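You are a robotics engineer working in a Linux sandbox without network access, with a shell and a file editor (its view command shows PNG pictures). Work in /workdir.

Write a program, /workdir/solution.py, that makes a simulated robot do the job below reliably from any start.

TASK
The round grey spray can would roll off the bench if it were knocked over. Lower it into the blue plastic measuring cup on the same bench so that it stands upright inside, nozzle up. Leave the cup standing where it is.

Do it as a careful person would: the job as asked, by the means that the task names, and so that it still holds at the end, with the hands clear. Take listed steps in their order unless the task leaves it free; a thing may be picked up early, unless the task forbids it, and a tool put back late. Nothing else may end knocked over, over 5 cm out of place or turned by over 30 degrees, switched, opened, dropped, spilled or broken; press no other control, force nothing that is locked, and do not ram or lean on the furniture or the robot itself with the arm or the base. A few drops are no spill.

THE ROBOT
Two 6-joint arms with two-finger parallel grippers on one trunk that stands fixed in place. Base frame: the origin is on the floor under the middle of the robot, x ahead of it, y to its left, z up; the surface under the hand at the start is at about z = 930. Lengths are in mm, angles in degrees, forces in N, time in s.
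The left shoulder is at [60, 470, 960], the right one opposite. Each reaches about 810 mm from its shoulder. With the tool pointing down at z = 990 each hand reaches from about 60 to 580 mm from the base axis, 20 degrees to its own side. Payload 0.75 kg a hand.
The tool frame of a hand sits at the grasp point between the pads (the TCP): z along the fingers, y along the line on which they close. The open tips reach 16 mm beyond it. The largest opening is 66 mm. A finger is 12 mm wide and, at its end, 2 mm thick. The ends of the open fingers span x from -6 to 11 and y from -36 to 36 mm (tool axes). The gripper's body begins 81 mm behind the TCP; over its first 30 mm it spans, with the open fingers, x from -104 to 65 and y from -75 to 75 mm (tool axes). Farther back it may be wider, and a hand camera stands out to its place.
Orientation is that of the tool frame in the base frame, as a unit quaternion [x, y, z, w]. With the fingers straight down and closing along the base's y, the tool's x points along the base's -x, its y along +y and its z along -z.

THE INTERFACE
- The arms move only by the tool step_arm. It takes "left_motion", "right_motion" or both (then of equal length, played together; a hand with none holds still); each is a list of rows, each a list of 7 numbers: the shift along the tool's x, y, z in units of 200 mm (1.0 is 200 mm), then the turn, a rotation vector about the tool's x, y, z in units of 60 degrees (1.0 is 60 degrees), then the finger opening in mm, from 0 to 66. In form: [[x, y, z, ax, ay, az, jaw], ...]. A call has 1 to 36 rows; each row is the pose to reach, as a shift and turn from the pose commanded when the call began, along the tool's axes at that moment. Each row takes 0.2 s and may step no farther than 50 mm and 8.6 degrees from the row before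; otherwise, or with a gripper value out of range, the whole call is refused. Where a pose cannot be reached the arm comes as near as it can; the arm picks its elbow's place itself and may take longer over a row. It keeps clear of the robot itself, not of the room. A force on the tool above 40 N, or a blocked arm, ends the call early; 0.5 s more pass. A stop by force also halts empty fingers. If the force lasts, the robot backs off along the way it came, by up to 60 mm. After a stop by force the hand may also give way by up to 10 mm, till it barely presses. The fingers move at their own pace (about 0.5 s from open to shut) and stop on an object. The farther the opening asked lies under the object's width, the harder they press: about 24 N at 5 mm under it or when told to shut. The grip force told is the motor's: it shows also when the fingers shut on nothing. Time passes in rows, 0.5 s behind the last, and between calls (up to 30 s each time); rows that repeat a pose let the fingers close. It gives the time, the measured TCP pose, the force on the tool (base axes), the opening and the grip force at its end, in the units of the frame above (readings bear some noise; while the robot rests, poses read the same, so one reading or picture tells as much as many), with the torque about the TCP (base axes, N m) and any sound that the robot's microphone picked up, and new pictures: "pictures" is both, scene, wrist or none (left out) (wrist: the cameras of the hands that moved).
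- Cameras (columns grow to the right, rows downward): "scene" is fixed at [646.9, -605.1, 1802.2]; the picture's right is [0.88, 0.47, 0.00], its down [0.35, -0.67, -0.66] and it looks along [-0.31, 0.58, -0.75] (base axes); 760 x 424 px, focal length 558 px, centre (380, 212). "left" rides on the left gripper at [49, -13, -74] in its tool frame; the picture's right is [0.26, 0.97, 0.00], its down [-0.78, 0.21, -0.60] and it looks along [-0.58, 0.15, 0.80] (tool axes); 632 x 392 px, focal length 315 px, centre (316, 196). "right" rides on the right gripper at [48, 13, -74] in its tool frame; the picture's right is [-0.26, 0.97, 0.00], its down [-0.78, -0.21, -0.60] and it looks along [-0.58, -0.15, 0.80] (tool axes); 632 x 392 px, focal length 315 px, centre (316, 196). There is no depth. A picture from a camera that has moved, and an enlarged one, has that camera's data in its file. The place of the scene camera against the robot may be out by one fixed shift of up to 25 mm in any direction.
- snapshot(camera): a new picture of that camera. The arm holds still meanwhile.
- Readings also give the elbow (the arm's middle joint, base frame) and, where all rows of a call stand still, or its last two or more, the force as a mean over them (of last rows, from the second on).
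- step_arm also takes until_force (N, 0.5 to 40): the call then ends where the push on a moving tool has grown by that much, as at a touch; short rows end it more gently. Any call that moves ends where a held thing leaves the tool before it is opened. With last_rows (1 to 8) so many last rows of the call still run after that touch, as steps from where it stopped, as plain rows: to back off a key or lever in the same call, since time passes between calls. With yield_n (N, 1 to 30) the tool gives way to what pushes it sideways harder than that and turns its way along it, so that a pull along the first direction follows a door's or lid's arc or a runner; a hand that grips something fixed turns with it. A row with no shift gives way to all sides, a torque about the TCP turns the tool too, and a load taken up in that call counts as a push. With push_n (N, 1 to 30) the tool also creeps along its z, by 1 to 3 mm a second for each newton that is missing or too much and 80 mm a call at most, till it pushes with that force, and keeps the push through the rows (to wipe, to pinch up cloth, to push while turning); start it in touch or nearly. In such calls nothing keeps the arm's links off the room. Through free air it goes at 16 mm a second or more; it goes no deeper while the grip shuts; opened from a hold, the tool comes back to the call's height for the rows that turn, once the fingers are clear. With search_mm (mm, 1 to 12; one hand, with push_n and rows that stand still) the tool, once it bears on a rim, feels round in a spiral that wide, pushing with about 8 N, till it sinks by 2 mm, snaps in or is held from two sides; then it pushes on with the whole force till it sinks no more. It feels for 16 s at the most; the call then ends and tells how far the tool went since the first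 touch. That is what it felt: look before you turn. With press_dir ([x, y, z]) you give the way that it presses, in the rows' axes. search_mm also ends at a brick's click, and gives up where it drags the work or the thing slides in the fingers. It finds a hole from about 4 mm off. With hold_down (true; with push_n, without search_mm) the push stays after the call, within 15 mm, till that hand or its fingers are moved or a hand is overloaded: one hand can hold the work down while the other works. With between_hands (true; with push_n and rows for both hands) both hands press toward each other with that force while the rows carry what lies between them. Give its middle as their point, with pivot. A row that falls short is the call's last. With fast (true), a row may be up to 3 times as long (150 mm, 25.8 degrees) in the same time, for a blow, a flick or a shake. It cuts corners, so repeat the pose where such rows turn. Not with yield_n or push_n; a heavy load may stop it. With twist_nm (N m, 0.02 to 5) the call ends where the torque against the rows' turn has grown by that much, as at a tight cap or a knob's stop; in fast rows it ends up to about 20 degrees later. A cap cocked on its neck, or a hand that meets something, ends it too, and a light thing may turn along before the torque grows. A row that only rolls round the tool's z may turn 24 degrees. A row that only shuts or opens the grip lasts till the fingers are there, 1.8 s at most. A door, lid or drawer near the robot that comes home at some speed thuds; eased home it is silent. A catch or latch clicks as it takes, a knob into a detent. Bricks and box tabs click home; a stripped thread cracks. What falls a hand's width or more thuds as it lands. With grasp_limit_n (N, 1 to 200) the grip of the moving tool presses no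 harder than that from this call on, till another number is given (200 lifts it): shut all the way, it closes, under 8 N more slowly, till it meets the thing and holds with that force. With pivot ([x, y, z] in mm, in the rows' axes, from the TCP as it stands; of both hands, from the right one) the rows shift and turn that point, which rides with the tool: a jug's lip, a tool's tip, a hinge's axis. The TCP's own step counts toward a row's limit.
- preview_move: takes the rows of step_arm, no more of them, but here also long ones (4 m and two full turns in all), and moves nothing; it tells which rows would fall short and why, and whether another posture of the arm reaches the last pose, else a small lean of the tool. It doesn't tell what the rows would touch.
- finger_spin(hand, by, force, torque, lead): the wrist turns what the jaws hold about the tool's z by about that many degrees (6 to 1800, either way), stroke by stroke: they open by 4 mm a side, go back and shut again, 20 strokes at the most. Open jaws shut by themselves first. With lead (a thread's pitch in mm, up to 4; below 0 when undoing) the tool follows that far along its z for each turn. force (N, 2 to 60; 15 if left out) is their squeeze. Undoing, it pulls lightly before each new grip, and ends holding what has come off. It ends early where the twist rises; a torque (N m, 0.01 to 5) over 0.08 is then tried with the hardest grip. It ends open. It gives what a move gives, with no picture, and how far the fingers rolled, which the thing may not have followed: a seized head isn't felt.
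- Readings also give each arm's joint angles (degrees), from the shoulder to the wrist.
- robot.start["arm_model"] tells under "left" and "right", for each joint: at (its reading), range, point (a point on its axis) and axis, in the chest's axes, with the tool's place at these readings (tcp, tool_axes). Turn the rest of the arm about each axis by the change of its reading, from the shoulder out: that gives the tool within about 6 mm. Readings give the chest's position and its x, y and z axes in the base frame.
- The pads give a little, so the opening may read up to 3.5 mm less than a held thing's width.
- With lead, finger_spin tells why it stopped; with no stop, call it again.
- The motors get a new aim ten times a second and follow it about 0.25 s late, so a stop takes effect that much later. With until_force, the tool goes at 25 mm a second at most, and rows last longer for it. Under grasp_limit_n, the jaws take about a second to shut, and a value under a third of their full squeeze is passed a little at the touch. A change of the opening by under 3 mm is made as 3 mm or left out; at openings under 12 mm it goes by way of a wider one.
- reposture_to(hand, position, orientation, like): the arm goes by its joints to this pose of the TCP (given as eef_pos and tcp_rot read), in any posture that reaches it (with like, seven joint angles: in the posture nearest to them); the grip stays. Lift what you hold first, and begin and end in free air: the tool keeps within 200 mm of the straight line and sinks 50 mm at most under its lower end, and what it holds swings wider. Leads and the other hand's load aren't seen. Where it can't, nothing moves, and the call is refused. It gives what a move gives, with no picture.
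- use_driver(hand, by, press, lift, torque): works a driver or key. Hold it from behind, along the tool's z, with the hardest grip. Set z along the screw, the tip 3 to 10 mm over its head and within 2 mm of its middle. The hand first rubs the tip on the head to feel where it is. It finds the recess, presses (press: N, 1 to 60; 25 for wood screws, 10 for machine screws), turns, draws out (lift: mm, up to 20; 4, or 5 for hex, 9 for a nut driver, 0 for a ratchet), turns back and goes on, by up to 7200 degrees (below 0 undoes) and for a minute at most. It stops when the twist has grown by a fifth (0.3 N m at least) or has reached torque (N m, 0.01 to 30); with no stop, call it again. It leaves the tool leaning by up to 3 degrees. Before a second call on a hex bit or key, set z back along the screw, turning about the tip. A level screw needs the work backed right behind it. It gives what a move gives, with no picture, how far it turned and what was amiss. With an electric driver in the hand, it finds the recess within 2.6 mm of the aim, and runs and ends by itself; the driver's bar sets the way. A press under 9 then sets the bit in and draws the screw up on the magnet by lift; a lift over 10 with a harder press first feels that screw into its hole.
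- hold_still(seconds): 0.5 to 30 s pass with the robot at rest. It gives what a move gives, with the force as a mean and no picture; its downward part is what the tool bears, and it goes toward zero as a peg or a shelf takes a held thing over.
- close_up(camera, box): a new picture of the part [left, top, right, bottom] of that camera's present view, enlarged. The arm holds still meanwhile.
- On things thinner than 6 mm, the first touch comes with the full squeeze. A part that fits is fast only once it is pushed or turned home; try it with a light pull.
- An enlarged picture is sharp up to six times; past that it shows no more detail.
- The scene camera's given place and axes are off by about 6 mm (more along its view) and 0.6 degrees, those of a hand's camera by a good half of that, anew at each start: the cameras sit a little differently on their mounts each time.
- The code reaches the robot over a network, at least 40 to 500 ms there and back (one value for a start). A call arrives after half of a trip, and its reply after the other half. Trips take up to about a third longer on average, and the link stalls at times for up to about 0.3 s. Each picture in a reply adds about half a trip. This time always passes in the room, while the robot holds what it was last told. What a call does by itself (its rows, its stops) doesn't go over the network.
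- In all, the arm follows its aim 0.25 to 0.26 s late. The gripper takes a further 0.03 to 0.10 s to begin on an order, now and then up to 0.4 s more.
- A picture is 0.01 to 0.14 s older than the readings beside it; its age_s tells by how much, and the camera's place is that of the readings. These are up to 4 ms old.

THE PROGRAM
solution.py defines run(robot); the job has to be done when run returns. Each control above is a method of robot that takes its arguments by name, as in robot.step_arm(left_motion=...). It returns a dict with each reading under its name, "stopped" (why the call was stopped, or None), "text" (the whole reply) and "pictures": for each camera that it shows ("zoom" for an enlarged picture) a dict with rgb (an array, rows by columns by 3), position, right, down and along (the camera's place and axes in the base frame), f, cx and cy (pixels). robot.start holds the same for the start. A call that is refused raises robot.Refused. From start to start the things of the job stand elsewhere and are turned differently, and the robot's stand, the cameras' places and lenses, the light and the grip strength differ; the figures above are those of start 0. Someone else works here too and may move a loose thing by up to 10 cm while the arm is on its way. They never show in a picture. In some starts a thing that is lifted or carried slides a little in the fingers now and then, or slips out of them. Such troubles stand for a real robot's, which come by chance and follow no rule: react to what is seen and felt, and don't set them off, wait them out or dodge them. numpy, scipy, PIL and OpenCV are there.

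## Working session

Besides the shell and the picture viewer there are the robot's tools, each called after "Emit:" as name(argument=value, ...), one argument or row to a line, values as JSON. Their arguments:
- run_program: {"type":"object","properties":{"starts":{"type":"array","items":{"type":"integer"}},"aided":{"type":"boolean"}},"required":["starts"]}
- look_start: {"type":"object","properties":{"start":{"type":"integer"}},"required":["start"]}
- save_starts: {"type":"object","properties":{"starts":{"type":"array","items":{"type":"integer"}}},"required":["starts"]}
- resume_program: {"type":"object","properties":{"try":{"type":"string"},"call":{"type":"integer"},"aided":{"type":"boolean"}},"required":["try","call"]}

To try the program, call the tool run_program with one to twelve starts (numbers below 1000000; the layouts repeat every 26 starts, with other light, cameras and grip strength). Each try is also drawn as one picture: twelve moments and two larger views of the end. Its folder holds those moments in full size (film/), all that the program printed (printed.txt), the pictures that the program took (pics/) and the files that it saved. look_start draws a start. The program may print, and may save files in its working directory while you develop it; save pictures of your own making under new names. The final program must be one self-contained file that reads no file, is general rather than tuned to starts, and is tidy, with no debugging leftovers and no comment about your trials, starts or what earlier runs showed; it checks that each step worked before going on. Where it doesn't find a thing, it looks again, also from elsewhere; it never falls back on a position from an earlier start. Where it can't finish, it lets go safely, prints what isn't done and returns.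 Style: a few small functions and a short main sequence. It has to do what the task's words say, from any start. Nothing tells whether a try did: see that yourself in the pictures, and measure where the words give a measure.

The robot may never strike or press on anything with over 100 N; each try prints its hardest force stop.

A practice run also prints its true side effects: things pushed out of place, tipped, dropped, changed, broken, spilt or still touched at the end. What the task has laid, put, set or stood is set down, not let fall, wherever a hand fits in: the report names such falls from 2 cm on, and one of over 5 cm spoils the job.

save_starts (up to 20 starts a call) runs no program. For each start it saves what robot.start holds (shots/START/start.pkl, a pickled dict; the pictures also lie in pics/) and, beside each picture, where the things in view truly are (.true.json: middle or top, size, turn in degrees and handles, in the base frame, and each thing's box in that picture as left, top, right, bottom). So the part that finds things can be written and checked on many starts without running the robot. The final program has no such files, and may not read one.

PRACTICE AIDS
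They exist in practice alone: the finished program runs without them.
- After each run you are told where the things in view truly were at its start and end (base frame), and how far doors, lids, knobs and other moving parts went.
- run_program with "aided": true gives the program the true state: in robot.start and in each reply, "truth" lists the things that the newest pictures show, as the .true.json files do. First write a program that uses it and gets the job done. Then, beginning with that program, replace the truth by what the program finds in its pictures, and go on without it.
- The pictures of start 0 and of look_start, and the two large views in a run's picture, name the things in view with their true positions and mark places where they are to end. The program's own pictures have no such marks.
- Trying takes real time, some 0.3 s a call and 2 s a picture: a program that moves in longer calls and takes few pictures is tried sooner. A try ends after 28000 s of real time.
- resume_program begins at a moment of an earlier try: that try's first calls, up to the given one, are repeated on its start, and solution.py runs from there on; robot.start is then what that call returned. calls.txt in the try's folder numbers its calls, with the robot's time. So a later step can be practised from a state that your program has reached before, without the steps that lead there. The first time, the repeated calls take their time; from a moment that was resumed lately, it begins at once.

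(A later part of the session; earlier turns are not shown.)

View /workdir/runs/016_start104/film.png

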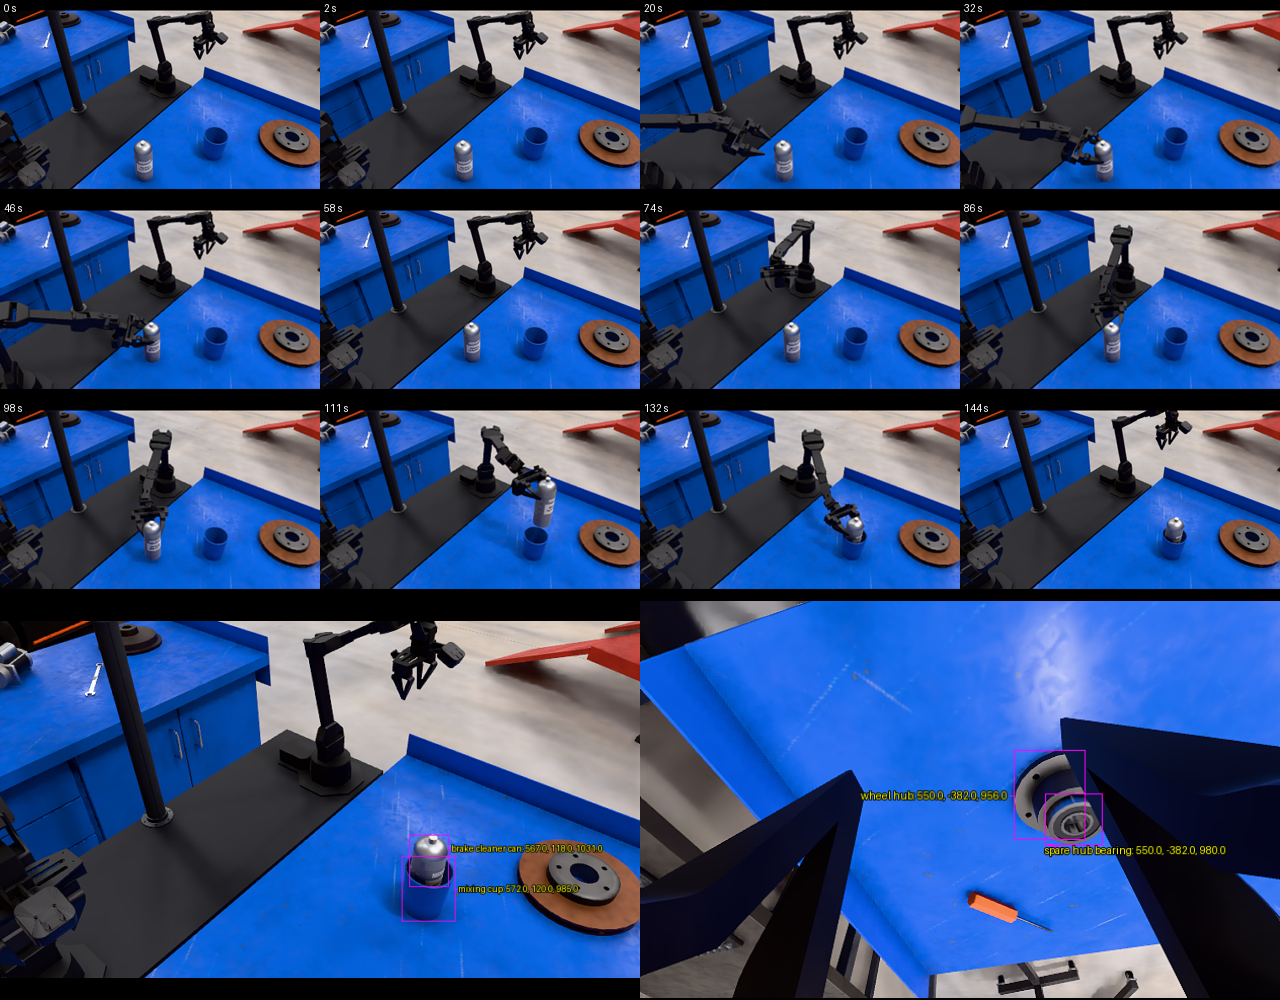

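Emit:
run_program(
  starts=[116,117,118,119,120,121,122,123,124,125,126,127],
)

```text
start 116: the program ran to its end; ended at 86 s after 54 calls; force stops 0; side effects: none; picture: runs/017_start116/film.png
truly, at the start (base frame, mm): brake cleaner can middle [420.0, 11.0, 1027.0], turned 45.0 degrees; mixing cup middle [415.0, 211.0, 985.0], turned -58.0 degrees; spare hub bearing middle [550.0, -245.0, 980.0], slid to 0.0 (shut 0.0, open 16.0); wheel hub middle [550.0, -245.0, 956.0], turned -70.0 degrees
truly, at the end (base frame, mm): brake cleaner can middle [408.0, 207.0, 1031.0], turned 62.0 degrees; mixing cup middle [413.0, 209.0, 985.0], turned -58.0 degrees; spare hub bearing middle [550.0, -245.0, 980.0], slid to 0.0 (shut 0.0, open 16.0); wheel hub middle [550.0, -245.0, 956.0], turned -70.0 degrees
truly, parts that move: spare hub bearing slides from 0 (shut) to 16 (open) mm: 0 at the start, 0 to 0 on the way, 0 at the end
Done: the can stands upright in the cup.

start 117: the program ran to its end; ended at 88 s after 70 calls; force stops 0; side effects: none; picture: runs/017_start117/film.png
truly, at the start (base frame, mm): brake cleaner can middle [451.0, -46.0, 1027.0], turned -90.0 degrees; mixing cup middle [347.0, 118.0, 985.0], turned 140.0 degrees; spare hub bearing middle [550.0, -390.0, 980.0], slid to 0.0 (shut 0.0, open 16.0); wheel hub middle [550.0, -390.0, 956.0], turned -70.0 degrees
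truly, at the end (base frame, mm): brake cleaner can middle [349.0, 117.0, 1031.0], turned -90.0 degrees; mixing cup middle [347.0, 118.0, 985.0], turned 140.0 degrees; spare hub bearing middle [550.0, -390.0, 980.0], slid to 0.0 (shut 0.0, open 16.0); wheel hub middle [550.0, -390.0, 956.0], turned -70.0 degrees
truly, parts that move: spare hub bearing slides from 0 (shut) to 16 (open) mm: 0 at the start, 0 to 0 on the way, 0 at the end
Done: the can stands upright in the cup.

start 118: the program ran to its end; ended at 76 s after 55 calls; force stops 0; side effects: none; picture: runs/017_start118/film.png
truly, at the start (base frame, mm): brake cleaner can middle [436.0, -135.0, 1027.0], turned -72.0 degrees; mixing cup middle [361.0, 30.0, 985.0], turned 92.0 degrees; spare hub bearing middle [550.0, -423.0, 980.0], slid to 0.0 (shut 0.0, open 16.0); wheel hub middle [550.0, -423.0, 956.0], turned -70.0 degrees
truly, at the end (base frame, mm): brake cleaner can middle [355.0, 31.0, 1031.0], turned -55.0 degrees; mixing cup middle [361.0, 30.0, 985.0], turned 92.0 degrees; spare hub bearing middle [550.0, -423.0, 980.0], slid to 0.0 (shut 0.0, open 16.0); wheel hub middle [550.0, -423.0, 956.0], turned -70.0 degrees
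truly, parts that move: spare hub bearing slides from 0 (shut) to 16 (open) mm: 0 at the start, 0 to 0 on the way, 0 at the end
Done: the can stands upright in the cup.

start 119: the program ran to its end; ended at 72 s after 61 calls; force stops 0; side effects: none; picture: runs/017_start119/film.png
truly, at the start (base frame, mm): brake cleaner can middle [346.0, -100.0, 1027.0], turned -26.0 degrees; mixing cup middle [304.0, 32.0, 985.0], turned -162.0 degrees; spare hub bearing middle [484.0, -450.0, 980.0], slid to 0.0 (shut 0.0, open 16.0); wheel hub middle [484.0, -450.0, 956.0], turned -70.0 degrees
truly, at the end (base frame, mm): brake cleaner can middle [308.0, 37.0, 1031.0], turned -15.0 degrees; mixing cup middle [304.0, 32.0, 985.0], turned -161.0 degrees; spare hub bearing middle [484.0, -450.0, 980.0], slid to 0.0 (shut 0.0, open 16.0); wheel hub middle [484.0, -450.0, 956.0], turned -70.0 degrees
truly, parts that move: spare hub bearing slides from 0 (shut) to 16 (open) mm: 0 at the start, 0 to 0 on the way, 0 at the end
Done: the can stands upright in the cup.

start 120: the program ran to its end; ended at 78 s after 55 calls; force stops 0; side effects: none; picture: runs/017_start120/film.png
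truly, at the start (base frame, mm): brake cleaner can middle [342.0, -120.0, 1027.0], turned 146.0 degrees; mixing cup middle [527.0, -109.0, 985.0], turned -69.0 degrees; spare hub bearing middle [550.0, -489.0, 980.0], slid to 0.0 (shut 0.0, open 16.0); wheel hub middle [550.0, -489.0, 956.0], turned -70.0 degrees
truly, at the end (base frame, mm): brake cleaner can middle [526.0, -108.0, 1031.0], turned 133.0 degrees; mixing cup middle [527.0, -109.0, 985.0], turned -69.0 degrees; spare hub bearing middle [550.0, -489.0, 980.0], slid to 0.0 (shut 0.0, open 16.0); wheel hub middle [550.0, -489.0, 956.0], turned -70.0 degrees
truly, parts that move: spare hub bearing slides from 0 (shut) to 16 (open) mm: 0 at the start, 0 to 0 on the way, 0 at the end
Done: the can stands upright in the cup.

start 121: the program ran to its end; ended at 91 s after 68 calls; force stops 0; side effects: none; picture: runs/017_start121/film.png
truly, at the start (base frame, mm): brake cleaner can middle [375.0, -119.0, 1027.0], turned -4.0 degrees; mixing cup middle [425.0, 48.0, 985.0], turned -11.0 degrees; spare hub bearing middle [550.0, -425.0, 980.0], slid to 0.0 (shut 0.0, open 16.0); wheel hub middle [550.0, -425.0, 956.0], turned -70.0 degrees
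truly, at the end (base frame, mm): brake cleaner can middle [426.0, 47.0, 1031.0], turned 10.0 degrees; mixing cup middle [425.0, 48.0, 985.0], turned -11.0 degrees; spare hub bearing middle [550.0, -425.0, 980.0], slid to 0.0 (shut 0.0, open 16.0); wheel hub middle [550.0, -425.0, 956.0], turned -70.0 degrees
truly, parts that move: spare hub bearing slides from 0 (shut) to 16 (open) mm: 0 at the start, 0 to 0 on the way, 0 at the end
Done: the can stands upright in the cup.

start 122: the program ran to its end; ended at 231 s after 174 calls; force stops 0; side effects: none; picture: runs/017_start122/film.png
truly, at the start (base frame, mm): brake cleaner can middle [528.0, -203.0, 1027.0], turned -63.0 degrees; mixing cup middle [485.0, 54.0, 985.0], turned -129.0 degrees; spare hub bearing middle [607.0, -500.0, 980.0], slid to 0.0 (shut 0.0, open 16.0); wheel hub middle [607.0, -500.0, 956.0], turned -70.0 degrees
truly, at the end (base frame, mm): brake cleaner can middle [484.0, 55.0, 1031.0], turned -22.0 degrees; mixing cup middle [485.0, 54.0, 985.0], turned -129.0 degrees; spare hub bearing middle [607.0, -500.0, 980.0], slid to 0.0 (shut 0.0, open 16.0); wheel hub middle [607.0, -500.0, 956.0], turned -70.0 degrees
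truly, parts that move: spare hub bearing slides from 0 (shut) to 16 (open) mm: 0 at the start, 0 to 0 on the way, 0 at the end
the can is sliding out of the fingers
the can is sliding out of the fingers
Done: the can stands upright in the cup.

start 123: the program ran to its end; ended at 63 s after 53 calls; force stops 0; side effects: none; picture: runs/017_start123/film.png
truly, at the start (base frame, mm): brake cleaner can middle [465.0, -27.0, 1027.0], turned -138.0 degrees; mixing cup middle [468.0, 91.0, 985.0], turned 98.0 degrees; spare hub bearing middle [550.0, -267.0, 980.0], slid to 0.0 (shut 0.0, open 16.0); wheel hub middle [550.0, -267.0, 956.0], turned -70.0 degrees
truly, at the end (base frame, mm): brake cleaner can middle [465.0, 87.0, 1031.0], turned -131.0 degrees; mixing cup middle [468.0, 91.0, 985.0], turned 98.0 degrees; spare hub bearing middle [550.0, -267.0, 980.0], slid to 0.0 (shut 0.0, open 16.0); wheel hub middle [550.0, -267.0, 956.0], turned -70.0 degrees
truly, parts that move: spare hub bearing slides from 0 (shut) to 16 (open) mm: 0 at the start, 0 to 0 on the way, 0 at the end
Done: the can stands upright in the cup.

start 124: the program ran to its end; ended at 68 s after 61 calls; force stops 0; side effects: none; picture: runs/017_start124/film.png
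truly, at the start (base frame, mm): brake cleaner can middle [387.0, 20.0, 1027.0], turned -7.0 degrees; mixing cup middle [576.0, 180.0, 985.0], turned -109.0 degrees; spare hub bearing middle [550.0, -292.0, 980.0], slid to 0.0 (shut 0.0, open 16.0); wheel hub middle [550.0, -292.0, 956.0], turned -70.0 degrees
truly, at the end (base frame, mm): brake cleaner can middle [575.0, 180.0, 1031.0], turned 29.0 degrees; mixing cup middle [576.0, 180.0, 985.0], turned -109.0 degrees; spare hub bearing middle [550.0, -292.0, 980.0], slid to 0.0 (shut 0.0, open 16.0); wheel hub middle [550.0, -292.0, 956.0], turned -70.0 degrees
truly, parts that move: spare hub bearing slides from 0 (shut) to 16 (open) mm: 0 at the start, 0 to 0 on the way, 0 at the end
Done: the can stands upright in the cup.

start 125: the program ran to its end; ended at 67 s after 59 calls; force stops 0; side effects: none; picture: runs/017_start125/film.png
truly, at the start (base frame, mm): brake cleaner can middle [500.0, -18.0, 1027.0], turned 0.0 degrees; mixing cup middle [533.0, 219.0, 985.0], turned 157.0 degrees; spare hub bearing middle [550.0, -370.0, 980.0], slid to 0.0 (shut 0.0, open 16.0); wheel hub middle [550.0, -370.0, 956.0], turned -70.0 degrees
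truly, at the end (base frame, mm): brake cleaner can middle [530.0, 211.0, 1031.0], turned 20.0 degrees; mixing cup middle [532.0, 218.0, 985.0], turned 156.0 degrees; spare hub bearing middle [550.0, -370.0, 980.0], slid to 0.0 (shut 0.0, open 16.0); wheel hub middle [550.0, -370.0, 956.0], turned -70.0 degrees
truly, parts that move: spare hub bearing slides from 0 (shut) to 16 (open) mm: 0 at the start, 0 to 0 on the way, 0 at the end
Done: the can stands upright in the cup.

start 126: the program ran to its end; ended at 72 s after 60 calls; force stops 0; side effects: none; picture: runs/017_start126/film.png
truly, at the start (base frame, mm): brake cleaner can middle [376.0, -110.0, 1027.0], turned -133.0 degrees; mixing cup middle [483.0, 96.0, 985.0], turned 85.0 degrees; spare hub bearing middle [532.0, -250.0, 980.0], slid to 0.0 (shut 0.0, open 16.0); wheel hub middle [532.0, -250.0, 956.0], turned -70.0 degrees
truly, at the end (base frame, mm): brake cleaner can middle [491.0, 99.0, 1031.0], turned -108.0 degrees; mixing cup middle [485.0, 97.0, 985.0], turned 85.0 degrees; spare hub bearing middle [532.0, -250.0, 980.0], slid to 0.0 (shut 0.0, open 16.0); wheel hub middle [532.0, -250.0, 956.0], turned -70.0 degrees
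truly, parts that move: spare hub bearing slides from 0 (shut) to 16 (open) mm: 0 at the start, 0 to 0 on the way, 0 at the end
Done: the can stands upright in the cup.

start 127: the program ran to its end; ended at 91 s after 60 calls; force stops 0; side effects: none; picture: runs/017_start127/film.png
truly, at the start (base frame, mm): brake cleaner can middle [418.0, 8.0, 1027.0], turned -61.0 degrees; mixing cup middle [586.0, 198.0, 985.0], turned -61.0 degrees; spare hub bearing middle [550.0, -291.0, 980.0], slid to 0.0 (shut 0.0, open 16.0); wheel hub middle [550.0, -291.0, 956.0], turned -70.0 degrees
truly, at the end (base frame, mm): brake cleaner can middle [583.0, 203.0, 1031.0], turned -36.0 degrees; mixing cup middle [586.0, 198.0, 985.0], turned -60.0 degrees; spare hub bearing middle [550.0, -291.0, 980.0], slid to 0.0 (shut 0.0, open 16.0); wheel hub middle [550.0, -291.0, 956.0], turned -70.0 degrees
truly, parts that move: spare hub bearing slides from 0 (shut) to 16 (open) mm: 0 at the start, 0 to 0 on the way, 0 at the end
Done: the can stands upright in the cup.
```

```bash
cd /workdir && ls runs/017_start122/film && cat mont.py && python - <<'E'
from PIL import Image
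import glob
fs=sorted(glob.glob('runs/01[67]_start*/film.png'))
W,H=400,250
m=Image.new('RGB',(W*4,H*6))
from PIL import ImageDraw
for i,f in enumerate(fs):
    im=Image.open(f).crop((0,600,640,1000)).resize((W,H),Image.LANCZOS)
    ImageDraw.Draw(im).text((4,2),f.split('/')[1],fill='white')
    m.paste(im,((i%4)*W,(i//4)*H))
m.save('pics/ends_016_017.png')
E
```

```text
00_0s.png
01_9s.png
02_36s.png
03_53s.png
04_67s.png
05_86s.png
06_103s.png
07_122s.png
08_145s.png
09_161s.png
10_201s.png
11_231s.png
import sys
from PIL import Image, ImageDraw
out=sys.argv[1]; n=int(sys.argv[2]); sc=float(sys.argv[3]); fs=sys.argv[4:]
ims=[Image.open(f).convert('RGB') for f in fs]
w=int(max(i.width for i in ims)*sc); h=int(max(i.height for i in ims)*sc)
im=Image.new('RGB',(w*n,h*((len(ims)+n-1)//n)))
for j,(a,f) in enumerate(zip(ims,fs)):
    a=a.resize((int(a.width*sc),int(a.height*sc)),Image.LANCZOS)
    ImageDraw.Draw(a).text((3,3),f.replace('runs/','').replace('pics/',''),fill='yellow')
    im.paste(a,(w*(j%n),h*(j//n)))
im.save(out)
```

View /workdir/pics/ends_016_017.png

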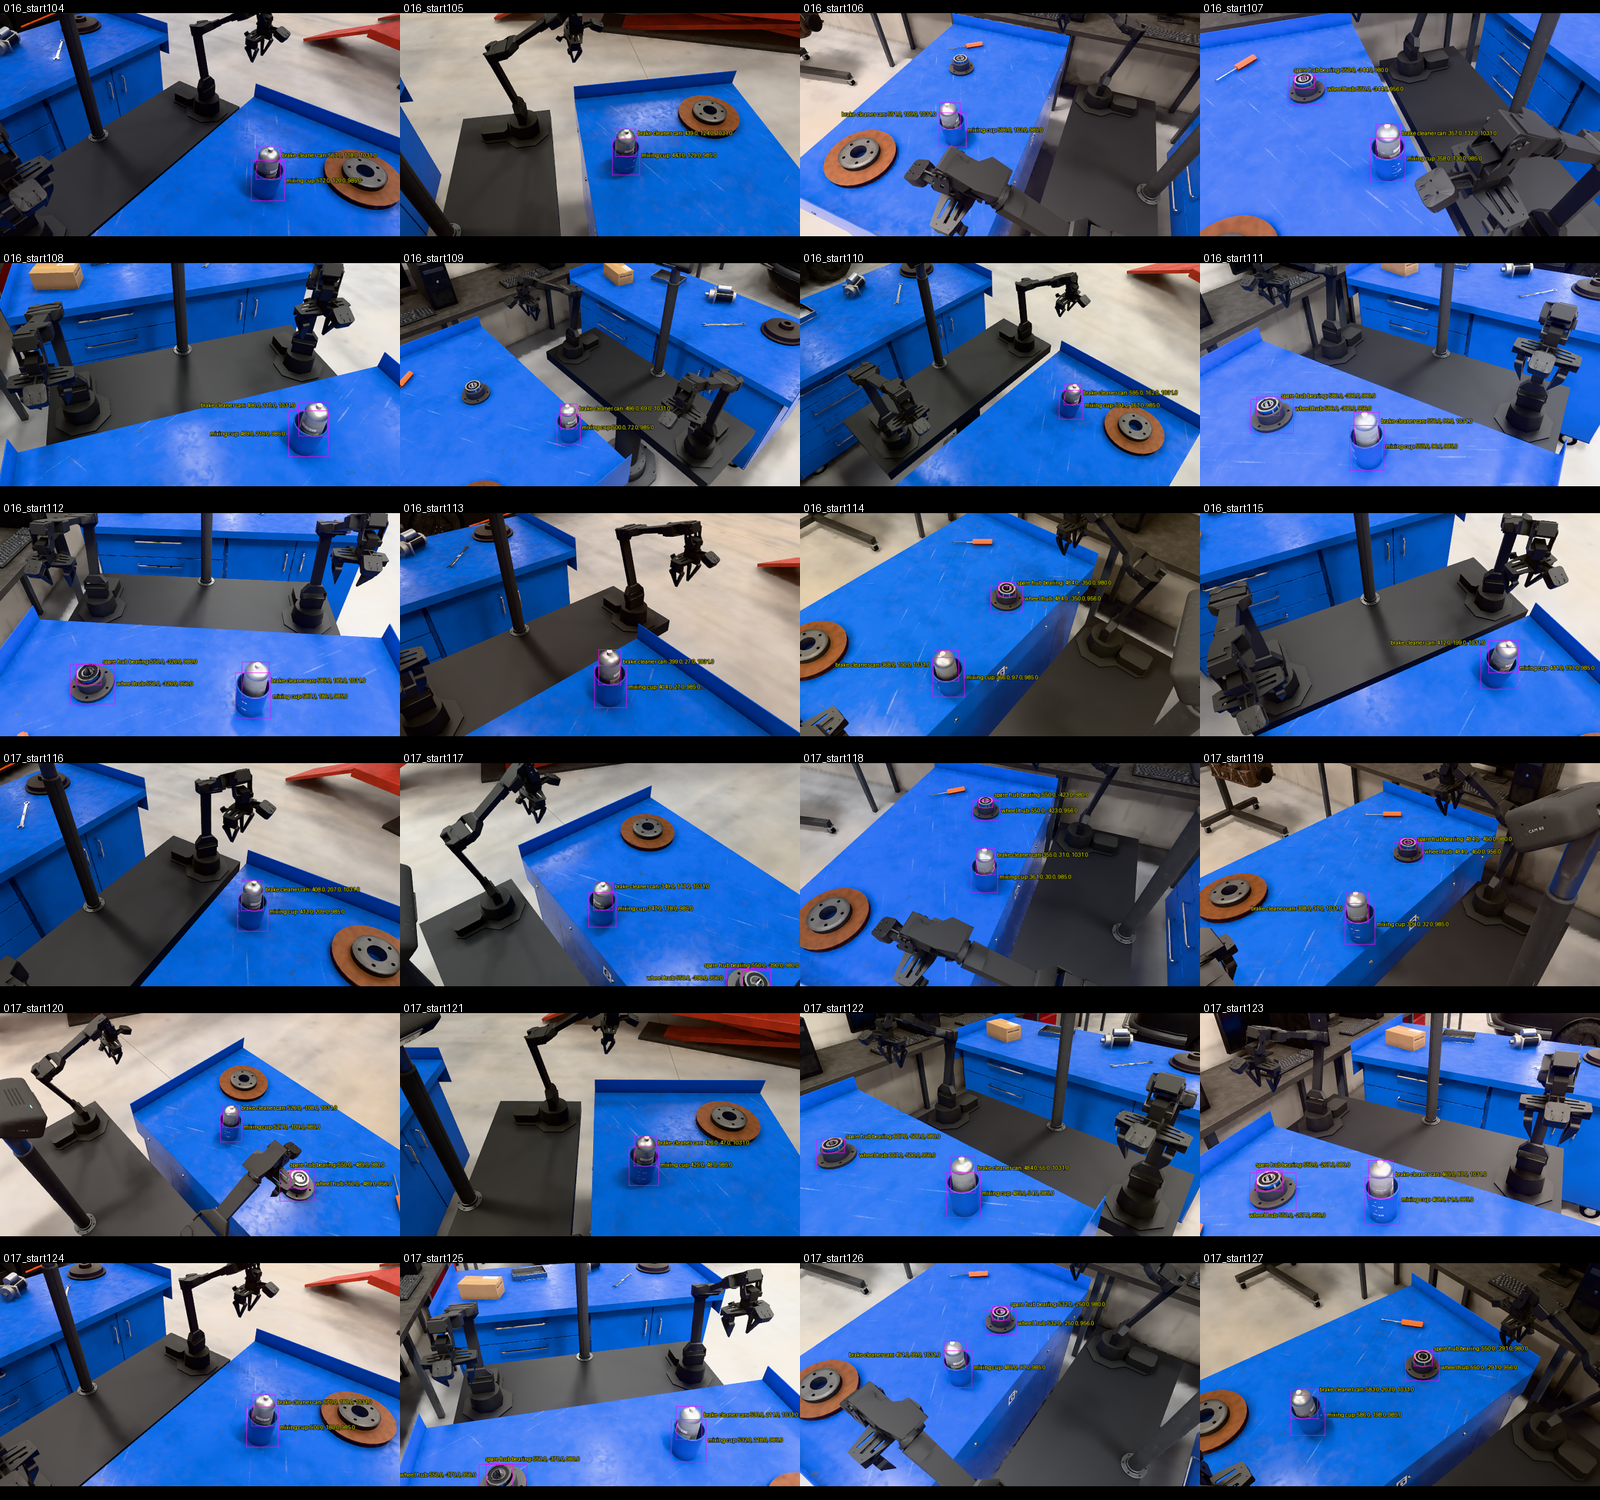

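View /workdir/runs/017_start122/film.png

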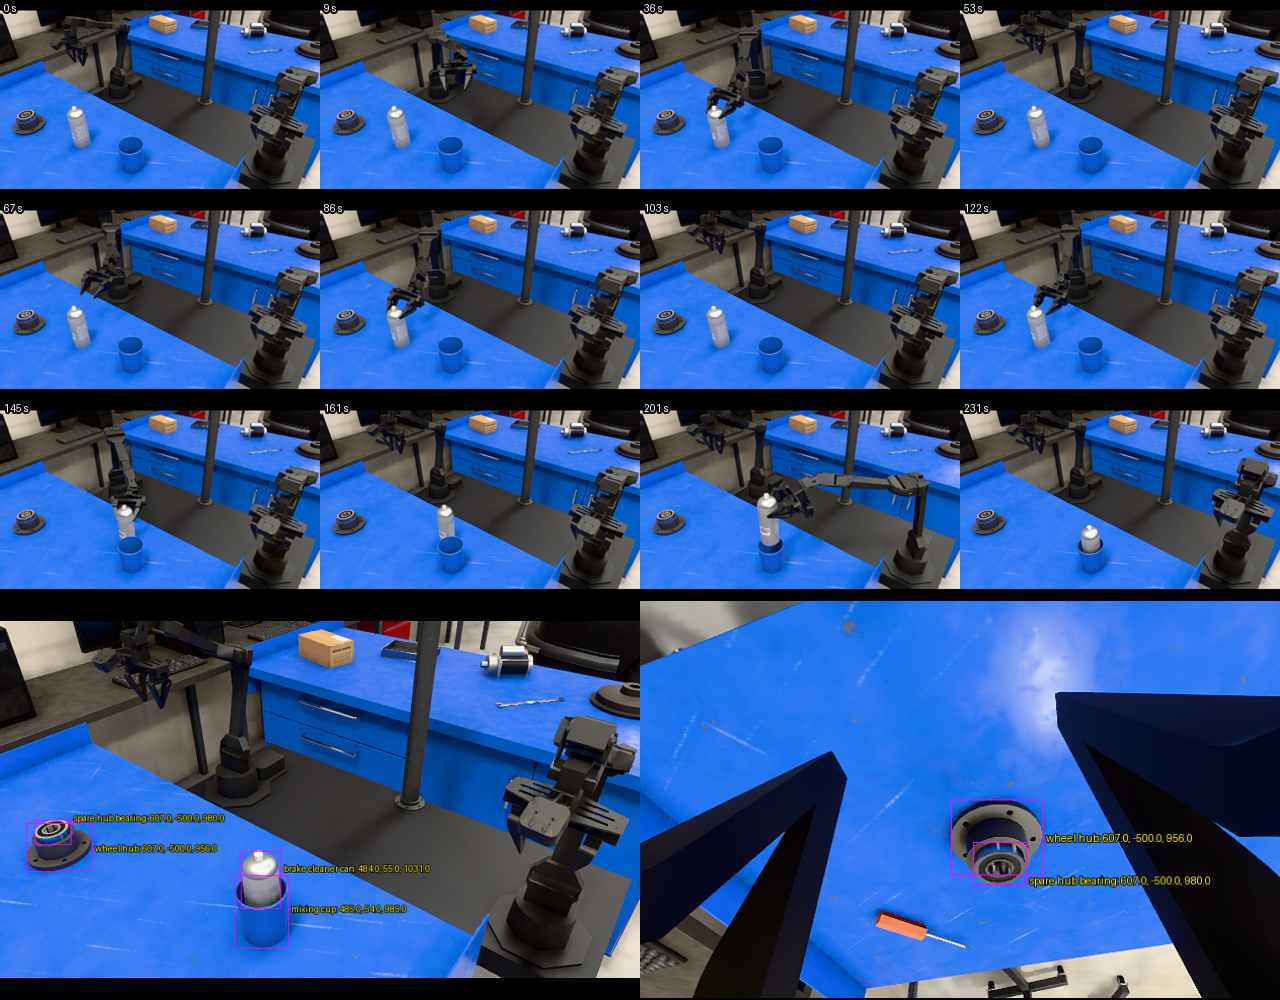

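Emit:
run_program(
  starts=[128,129,1042,7777,23456,90210,131313,250001,404040,567890,777123,999983],
)

```text
start 128: the program ran to its end; ended at 72 s after 57 calls; force stops 0; side effects: none; picture: runs/018_start128/film.png
truly, at the start (base frame, mm): brake cleaner can middle [375.0, 8.0, 1027.0], turned 145.0 degrees; mixing cup middle [509.0, 150.0, 985.0], turned -122.0 degrees; spare hub bearing middle [527.0, -350.0, 980.0], slid to 0.0 (shut 0.0, open 16.0); wheel hub middle [527.0, -350.0, 956.0], turned -70.0 degrees
truly, at the end (base frame, mm): brake cleaner can middle [511.0, 148.0, 1031.0], turned 166.0 degrees; mixing cup middle [509.0, 150.0, 985.0], turned -122.0 degrees; spare hub bearing middle [527.0, -350.0, 980.0], slid to 0.0 (shut 0.0, open 16.0); wheel hub middle [527.0, -350.0, 956.0], turned -70.0 degrees
truly, parts that move: spare hub bearing slides from 0 (shut) to 16 (open) mm: 0 at the start, 0 to 0 on the way, 0 at the end
Done: the can stands upright in the cup.

start 129: the program ran to its end; ended at 66 s after 56 calls; force stops 0; side effects: none; picture: runs/018_start129/film.png
truly, at the start (base frame, mm): brake cleaner can middle [464.0, -44.0, 1027.0], turned 58.0 degrees; mixing cup middle [487.0, 151.0, 985.0], turned 14.0 degrees; spare hub bearing middle [600.0, -359.0, 980.0], slid to 0.0 (shut 0.0, open 16.0); wheel hub middle [600.0, -359.0, 956.0], turned -70.0 degrees
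truly, at the end (base frame, mm): brake cleaner can middle [490.0, 151.0, 1031.0], turned 80.0 degrees; mixing cup middle [487.0, 151.0, 985.0], turned 14.0 degrees; spare hub bearing middle [600.0, -359.0, 980.0], slid to 0.0 (shut 0.0, open 16.0); wheel hub middle [600.0, -359.0, 956.0], turned -70.0 degrees
truly, parts that move: spare hub bearing slides from 0 (shut) to 16 (open) mm: 0 at the start, 0 to 0 on the way, 0 at the end
Done: the can stands upright in the cup.

start 1042: the program ran to its end; ended at 125 s after 110 calls; force stops 0; side effects: none; picture: runs/018_start1042/film.png
truly, at the start (base frame, mm): brake cleaner can middle [584.0, -78.0, 1027.0], turned -85.0 degrees; mixing cup middle [586.0, 103.0, 985.0], turned -12.0 degrees
truly, at the end (base frame, mm): brake cleaner can middle [591.0, 104.0, 1031.0], turned -63.0 degrees; mixing cup middle [586.0, 103.0, 985.0], turned -12.0 degrees
truly, parts that move: spare hub bearing slides from 0 (shut) to 16 (open) mm: 0 at the start, 0 to 0 on the way, 0 at the end
Done: the can stands upright in the cup.

start 7777: the program ran to its end; ended at 68 s after 55 calls; force stops 0; side effects: none; picture: runs/018_start7777/film.png
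truly, at the start (base frame, mm): brake cleaner can middle [403.0, -84.0, 1027.0], turned -137.0 degrees; mixing cup middle [358.0, 130.0, 985.0], turned -166.0 degrees; spare hub bearing middle [550.0, -344.0, 980.0], slid to 0.0 (shut 0.0, open 16.0); wheel hub middle [550.0, -344.0, 956.0], turned -70.0 degrees
truly, at the end (base frame, mm): brake cleaner can middle [358.0, 133.0, 1031.0], turned -130.0 degrees; mixing cup middle [358.0, 130.0, 985.0], turned -166.0 degrees; spare hub bearing middle [550.0, -344.0, 980.0], slid to 0.0 (shut 0.0, open 16.0); wheel hub middle [550.0, -344.0, 956.0], turned -70.0 degrees
truly, parts that move: spare hub bearing slides from 0 (shut) to 16 (open) mm: 0 at the start, 0 to 0 on the way, 0 at the end
Done: the can stands upright in the cup.

start 23456: the program ran to its end; ended at 72 s after 56 calls; force stops 0; side effects: none; picture: runs/018_start23456/film.png
truly, at the start (base frame, mm): brake cleaner can middle [405.0, 51.0, 1027.0], turned 14.0 degrees; mixing cup middle [489.0, 216.0, 985.0], turned 159.0 degrees
truly, at the end (base frame, mm): brake cleaner can middle [497.0, 216.0, 1031.0], turned 34.0 degrees; mixing cup middle [489.0, 216.0, 985.0], turned 159.0 degrees
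truly, parts that move: spare hub bearing slides from 0 (shut) to 16 (open) mm: 0 at the start, 0 to 0 on the way, 0 at the end
Done: the can stands upright in the cup.

start 90210: the program ran to its end; ended at 78 s after 56 calls; force stops 0; side effects: none; picture: runs/018_start90210/film.png
truly, at the start (base frame, mm): brake cleaner can middle [342.0, -120.0, 1027.0], turned 146.0 degrees; mixing cup middle [527.0, -109.0, 985.0], turned -69.0 degrees; spare hub bearing middle [550.0, -489.0, 980.0], slid to 0.0 (shut 0.0, open 16.0); wheel hub middle [550.0, -489.0, 956.0], turned -70.0 degrees
truly, at the end (base frame, mm): brake cleaner can middle [526.0, -108.0, 1031.0], turned 133.0 degrees; mixing cup middle [527.0, -109.0, 985.0], turned -69.0 degrees; spare hub bearing middle [550.0, -489.0, 980.0], slid to 0.0 (shut 0.0, open 16.0); wheel hub middle [550.0, -489.0, 956.0], turned -70.0 degrees
truly, parts that move: spare hub bearing slides from 0 (shut) to 16 (open) mm: 0 at the start, 0 to 0 on the way, 0 at the end
Done: the can stands upright in the cup.

start 131313: the program ran to its end; ended at 83 s after 56 calls; force stops 0; side effects: none; picture: runs/018_start131313/film.png
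truly, at the start (base frame, mm): brake cleaner can middle [451.0, -46.0, 1027.0], turned -90.0 degrees; mixing cup middle [347.0, 118.0, 985.0], turned 140.0 degrees; spare hub bearing middle [550.0, -390.0, 980.0], slid to 0.0 (shut 0.0, open 16.0); wheel hub middle [550.0, -390.0, 956.0], turned -70.0 degrees
truly, at the end (base frame, mm): brake cleaner can middle [348.0, 116.0, 1031.0], turned -93.0 degrees; mixing cup middle [347.0, 118.0, 985.0], turned 140.0 degrees; spare hub bearing middle [550.0, -390.0, 980.0], slid to 0.0 (shut 0.0, open 16.0); wheel hub middle [550.0, -390.0, 956.0], turned -70.0 degrees
truly, parts that move: spare hub bearing slides from 0 (shut) to 16 (open) mm: 0 at the start, 0 to 0 on the way, 0 at the end
Done: the can stands upright in the cup.

start 250001: the program ran to its end; ended at 68 s after 58 calls; force stops 0; side effects: none; picture: runs/018_start250001/film.png
truly, at the start (base frame, mm): brake cleaner can middle [476.0, -45.0, 1027.0], turned 90.0 degrees; mixing cup middle [411.0, 197.0, 985.0], turned -99.0 degrees; wheel hub middle [550.0, -269.0, 956.0], turned -70.0 degrees
truly, at the end (base frame, mm): brake cleaner can middle [413.0, 201.0, 1031.0], turned 106.0 degrees; mixing cup middle [411.0, 197.0, 985.0], turned -99.0 degrees; spare hub bearing middle [550.0, -269.0, 980.0], slid to 0.0 (shut 0.0, open 16.0); wheel hub middle [550.0, -269.0, 956.0], turned -70.0 degrees
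truly, parts that move: spare hub bearing slides from 0 (shut) to 16 (open) mm: 0 at the start, 0 to 0 on the way, 0 at the end
Done: the can stands upright in the cup.

start 404040: the program ran to its end; ended at 120 s after 103 calls; force stops 0; side effects: none; picture: runs/018_start404040/film.png
truly, at the start (base frame, mm): brake cleaner can middle [422.0, -142.0, 1027.0], turned 53.0 degrees; mixing cup middle [578.0, 121.0, 985.0], turned 115.0 degrees; spare hub bearing middle [550.0, -382.0, 980.0], slid to 0.0 (shut 0.0, open 16.0); wheel hub middle [550.0, -382.0, 956.0], turned -70.0 degrees
truly, at the end (base frame, mm): brake cleaner can middle [569.0, 118.0, 1031.0], turned 87.0 degrees; mixing cup middle [574.0, 120.0, 985.0], turned 115.0 degrees; spare hub bearing middle [550.0, -382.0, 980.0], slid to 0.0 (shut 0.0, open 16.0); wheel hub middle [550.0, -382.0, 956.0], turned -70.0 degrees
truly, parts that move: spare hub bearing slides from 0 (shut) to 16 (open) mm: 0 at the start, 0 to 0 on the way, 0 at the end
Done: the can stands upright in the cup.

start 567890: the program ran to its end; ended at 188 s after 135 calls; force stops 0; side effects: none; picture: runs/018_start567890/film.png
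truly, at the start (base frame, mm): brake cleaner can middle [375.0, 8.0, 1027.0], turned 145.0 degrees; mixing cup middle [509.0, 150.0, 985.0], turned -122.0 degrees; spare hub bearing middle [527.0, -350.0, 980.0], slid to 0.0 (shut 0.0, open 16.0); wheel hub middle [527.0, -350.0, 956.0], turned -70.0 degrees
truly, at the end (base frame, mm): brake cleaner can middle [513.0, 149.0, 1031.0], turned 175.0 degrees; mixing cup middle [509.0, 150.0, 985.0], turned -122.0 degrees; spare hub bearing middle [527.0, -350.0, 980.0], slid to 0.0 (shut 0.0, open 16.0); wheel hub middle [527.0, -350.0, 956.0], turned -70.0 degrees
truly, parts that move: spare hub bearing slides from 0 (shut) to 16 (open) mm: 0 at the start, 0 to 0 on the way, 0 at the end
the can is sliding out of the fingers
the can is sliding out of the fingers
Done: the can stands upright in the cup.

start 777123: the program ran to its end; ended at 137 s after 95 calls; force stops 0; side effects: none; picture: runs/018_start777123/film.png
truly, at the start (base frame, mm): brake cleaner can middle [371.0, -123.0, 1027.0], turned 110.0 degrees; mixing cup middle [404.0, 27.0, 985.0], turned -152.0 degrees; spare hub bearing middle [550.0, -408.0, 980.0], slid to 0.0 (shut 0.0, open 16.0); wheel hub middle [550.0, -408.0, 956.0], turned -70.0 degrees
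truly, at the end (base frame, mm): brake cleaner can middle [400.0, 26.0, 1031.0], turned 115.0 degrees; mixing cup middle [404.0, 27.0, 985.0], turned -152.0 degrees; spare hub bearing middle [550.0, -408.0, 980.0], slid to 0.0 (shut 0.0, open 16.0); wheel hub middle [550.0, -408.0, 956.0], turned -70.0 degrees
truly, parts that move: spare hub bearing slides from 0 (shut) to 16 (open) mm: 0 at the start, 0 to 0 on the way, 0 at the end
the can is sliding out of the fingers
Done: the can stands upright in the cup.

start 999983: the program ran to its end; ended at 81 s after 60 calls; force stops 0; side effects: none; picture: runs/018_start999983/film.png
truly, at the start (base frame, mm): brake cleaner can middle [418.0, 8.0, 1027.0], turned -61.0 degrees; mixing cup middle [586.0, 198.0, 985.0], turned -61.0 degrees; wheel hub middle [550.0, -291.0, 956.0], turned -70.0 degrees
truly, at the end (base frame, mm): brake cleaner can middle [583.0, 201.0, 1031.0], turned -37.0 degrees; mixing cup middle [586.0, 198.0, 985.0], turned -60.0 degrees; spare hub bearing middle [550.0, -291.0, 980.0], slid to 0.0 (shut 0.0, open 16.0); wheel hub middle [550.0, -291.0, 956.0], turned -70.0 degrees
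truly, parts that move: spare hub bearing slides from 0 (shut) to 16 (open) mm: 0 at the start, 0 to 0 on the way, 0 at the end
Done: the can stands upright in the cup.
```

View /workdir/runs/016_start107/film.png

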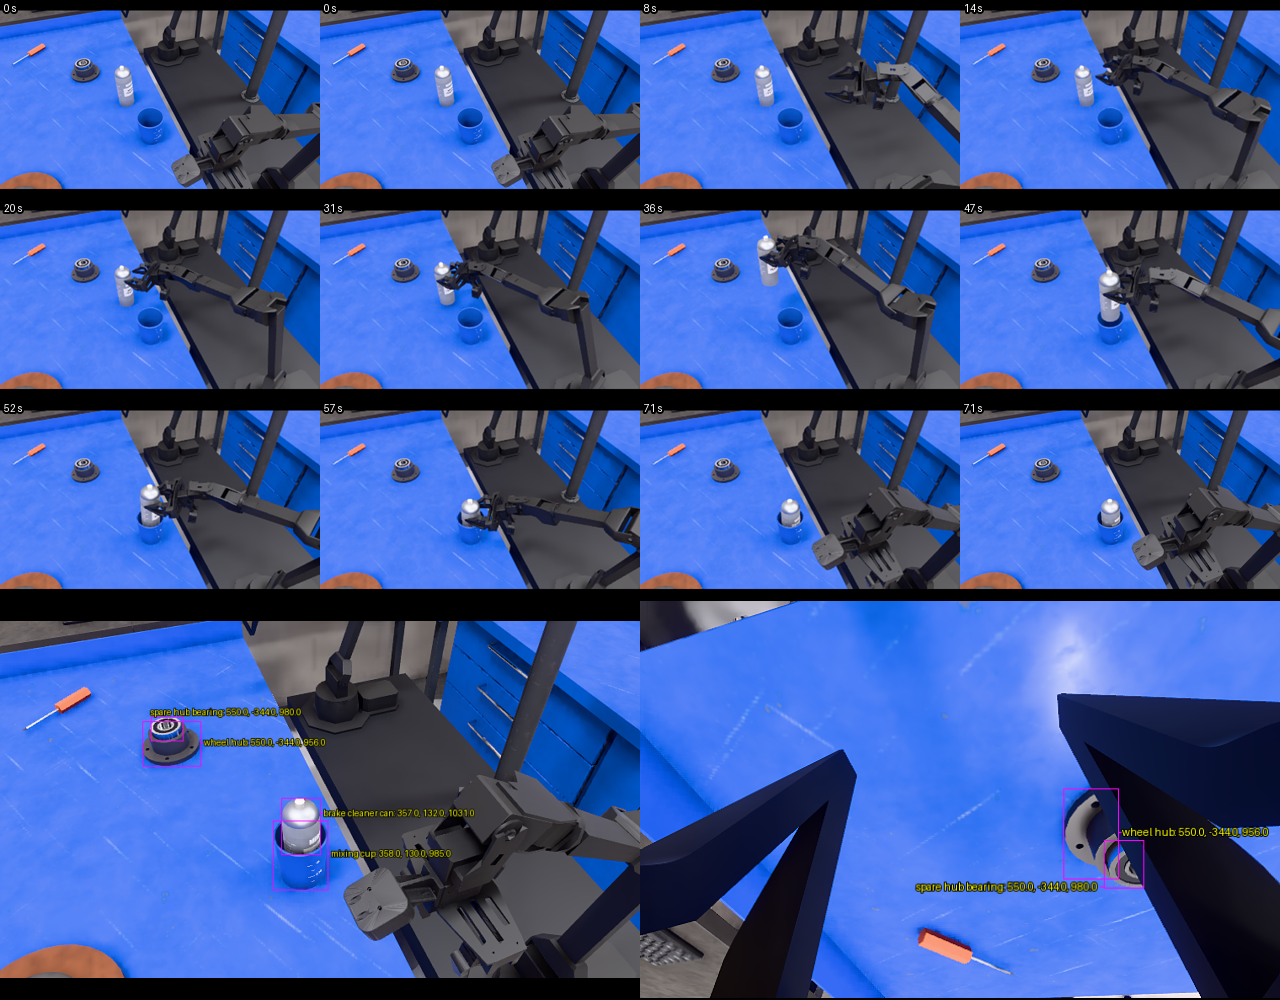

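```bash
cd /workdir && md5sum solution.py runs/016_start104/solution.py runs/018_start999983/solution.py && grep -n -i -E "truth|open\(|pickle|\.json|imwrite|debug|trial" solution.py; python -m pyflakes solution.py 2>&1 | head; awk 'length>120{print FILENAME": "FNR": "length}' solution.py; grep -c . runs/01[678]_*/printed.txt | grep -v ':1$'; python - <<'E'
from PIL import Image, ImageDraw
import glob
fs=sorted(glob.glob('runs/018_start*/film.png'))
W,H=400,250
m=Image.new('RGB',(W*4,H*3))
for i,f in enumerate(fs):
    im=Image.open(f).crop((0,600,640,1000)).resize((W,H),Image.LANCZOS)
    ImageDraw.Draw(im).text((4,2),f.split('/')[1],fill='white')
    m.paste(im,((i%4)*W,(i//4)*H))
m.save('pics/ends_018.png')
E
cut -c1-110 runs/018_start777123/calls.txt | sed -n 20,50p; ls runs/018_start777123/pics | grep png | tr '\n' ' '
```

```text
632c11a567e2f7ff9c755c24692f499c  solution.py
632c11a567e2f7ff9c755c24692f499c  runs/016_start104/solution.py
632c11a567e2f7ff9c755c24692f499c  runs/018_start999983/solution.py
python3.13: No module named pyflakes
solution.py: 246: 126
solution.py: 332: 125
runs/017_start122/printed.txt:3
runs/018_start567890/printed.txt:3
runs/018_start777123/printed.txt:2
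20 25.9 s snapshot
21 27.7 s step_arm
22 28.0 s snapshot
23 29.9 s step_arm
24 30.2 s snapshot
25 32.3 s step_arm
26 32.7 s snapshot
27 34.7 s step_arm
28 37.4 s step_arm
29 37.8 s snapshot
30 38.5 s snapshot
31 39.2 s snapshot
32 41.9 s step_arm
33 43.2 s step_arm
34 44.5 s step_arm
35 46.1 s step_arm
36 47.6 s step_arm
37 50.1 s step_arm
38 52.4 s step_arm
39 55.0 s reposture_to
40 55.4 s snapshot
41 58.0 s snapshot
42 60.9 s reposture_to
43 62.1 s step_arm
44 62.5 s snapshot
45 63.1 s snapshot
46 65.9 s step_arm
47 66.2 s snapshot
48 66.8 s snapshot
49 69.5 s step_arm
50 69.8 s snapshot
000_left.png 000_right.png 000_scene.png 001_scene.png 002_scene.png 007_right.png 008_right.png 010_right.png 011_right.png 014_right.png 016_right.png 018_right.png 021_right.png 023_right.png 026_right.png 028_right.png 030_right.png 034_right.png 035_right.png 036_right.png 048_scene.png 049_scene.png 052_right.png 053_right.png 056_right.png 057_right.png 060_right.png 062_right.png 065_right.png 067_right.png 069_right.png 072_right.png 074_right.png 077_right.png 079_right.png 083_right.png 086_right.png 088_right.png 091_right.png 093_right.png 095_right.png 098_right.png 114_right.png 
```

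View /workdir/pics/ends_018.png

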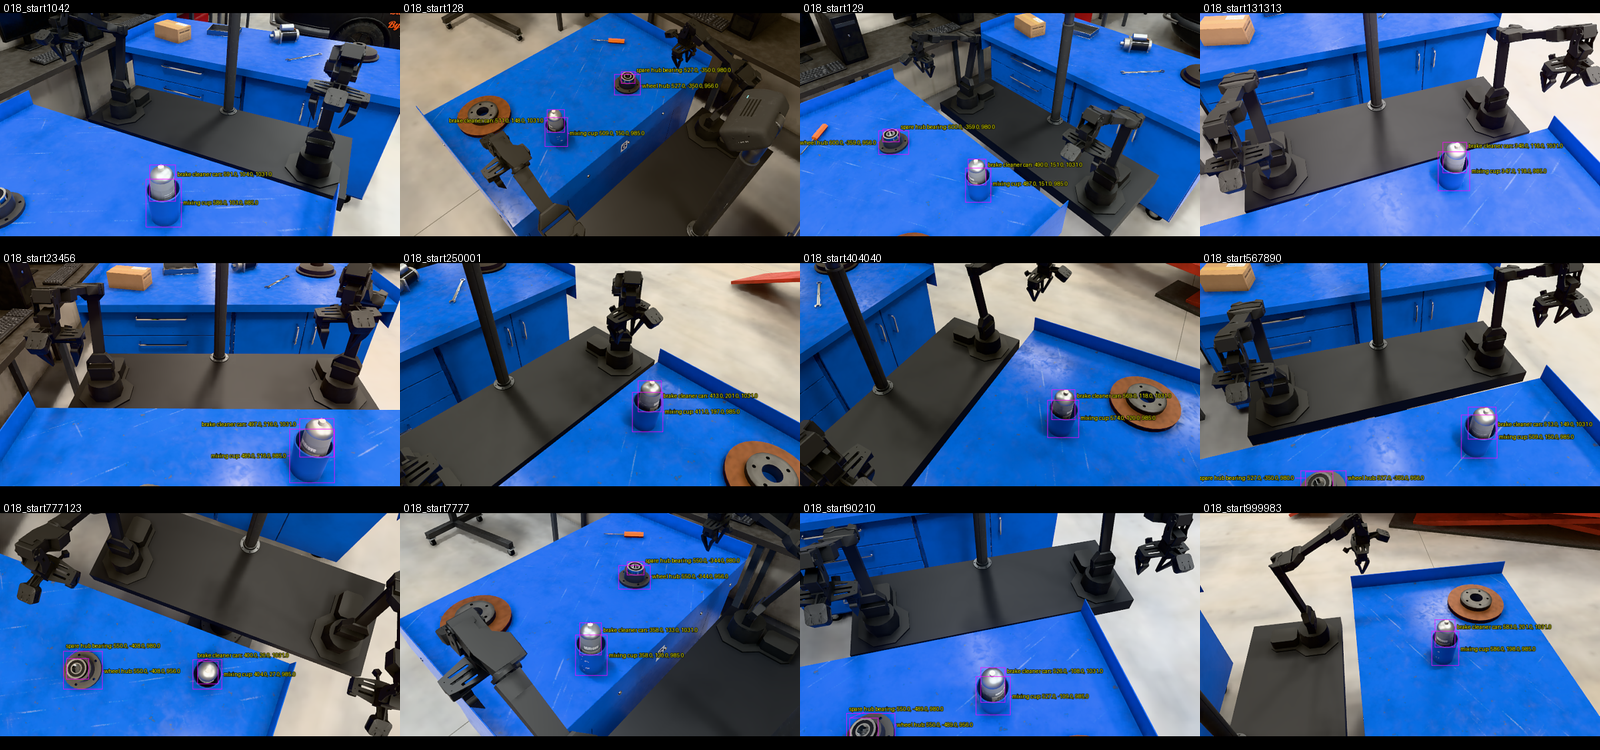

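View /workdir/runs/018_start567890/film.png

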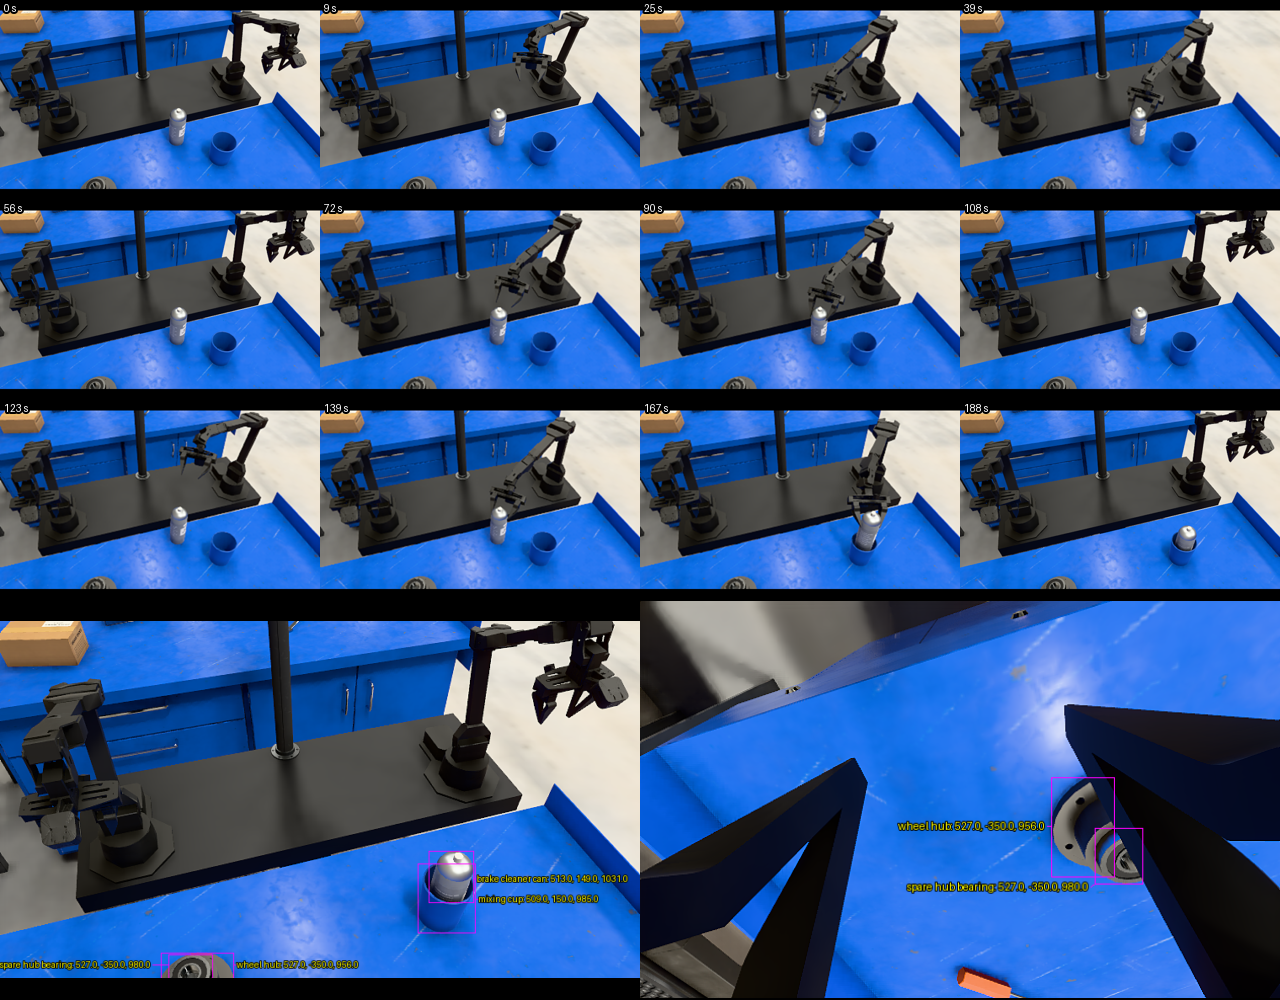

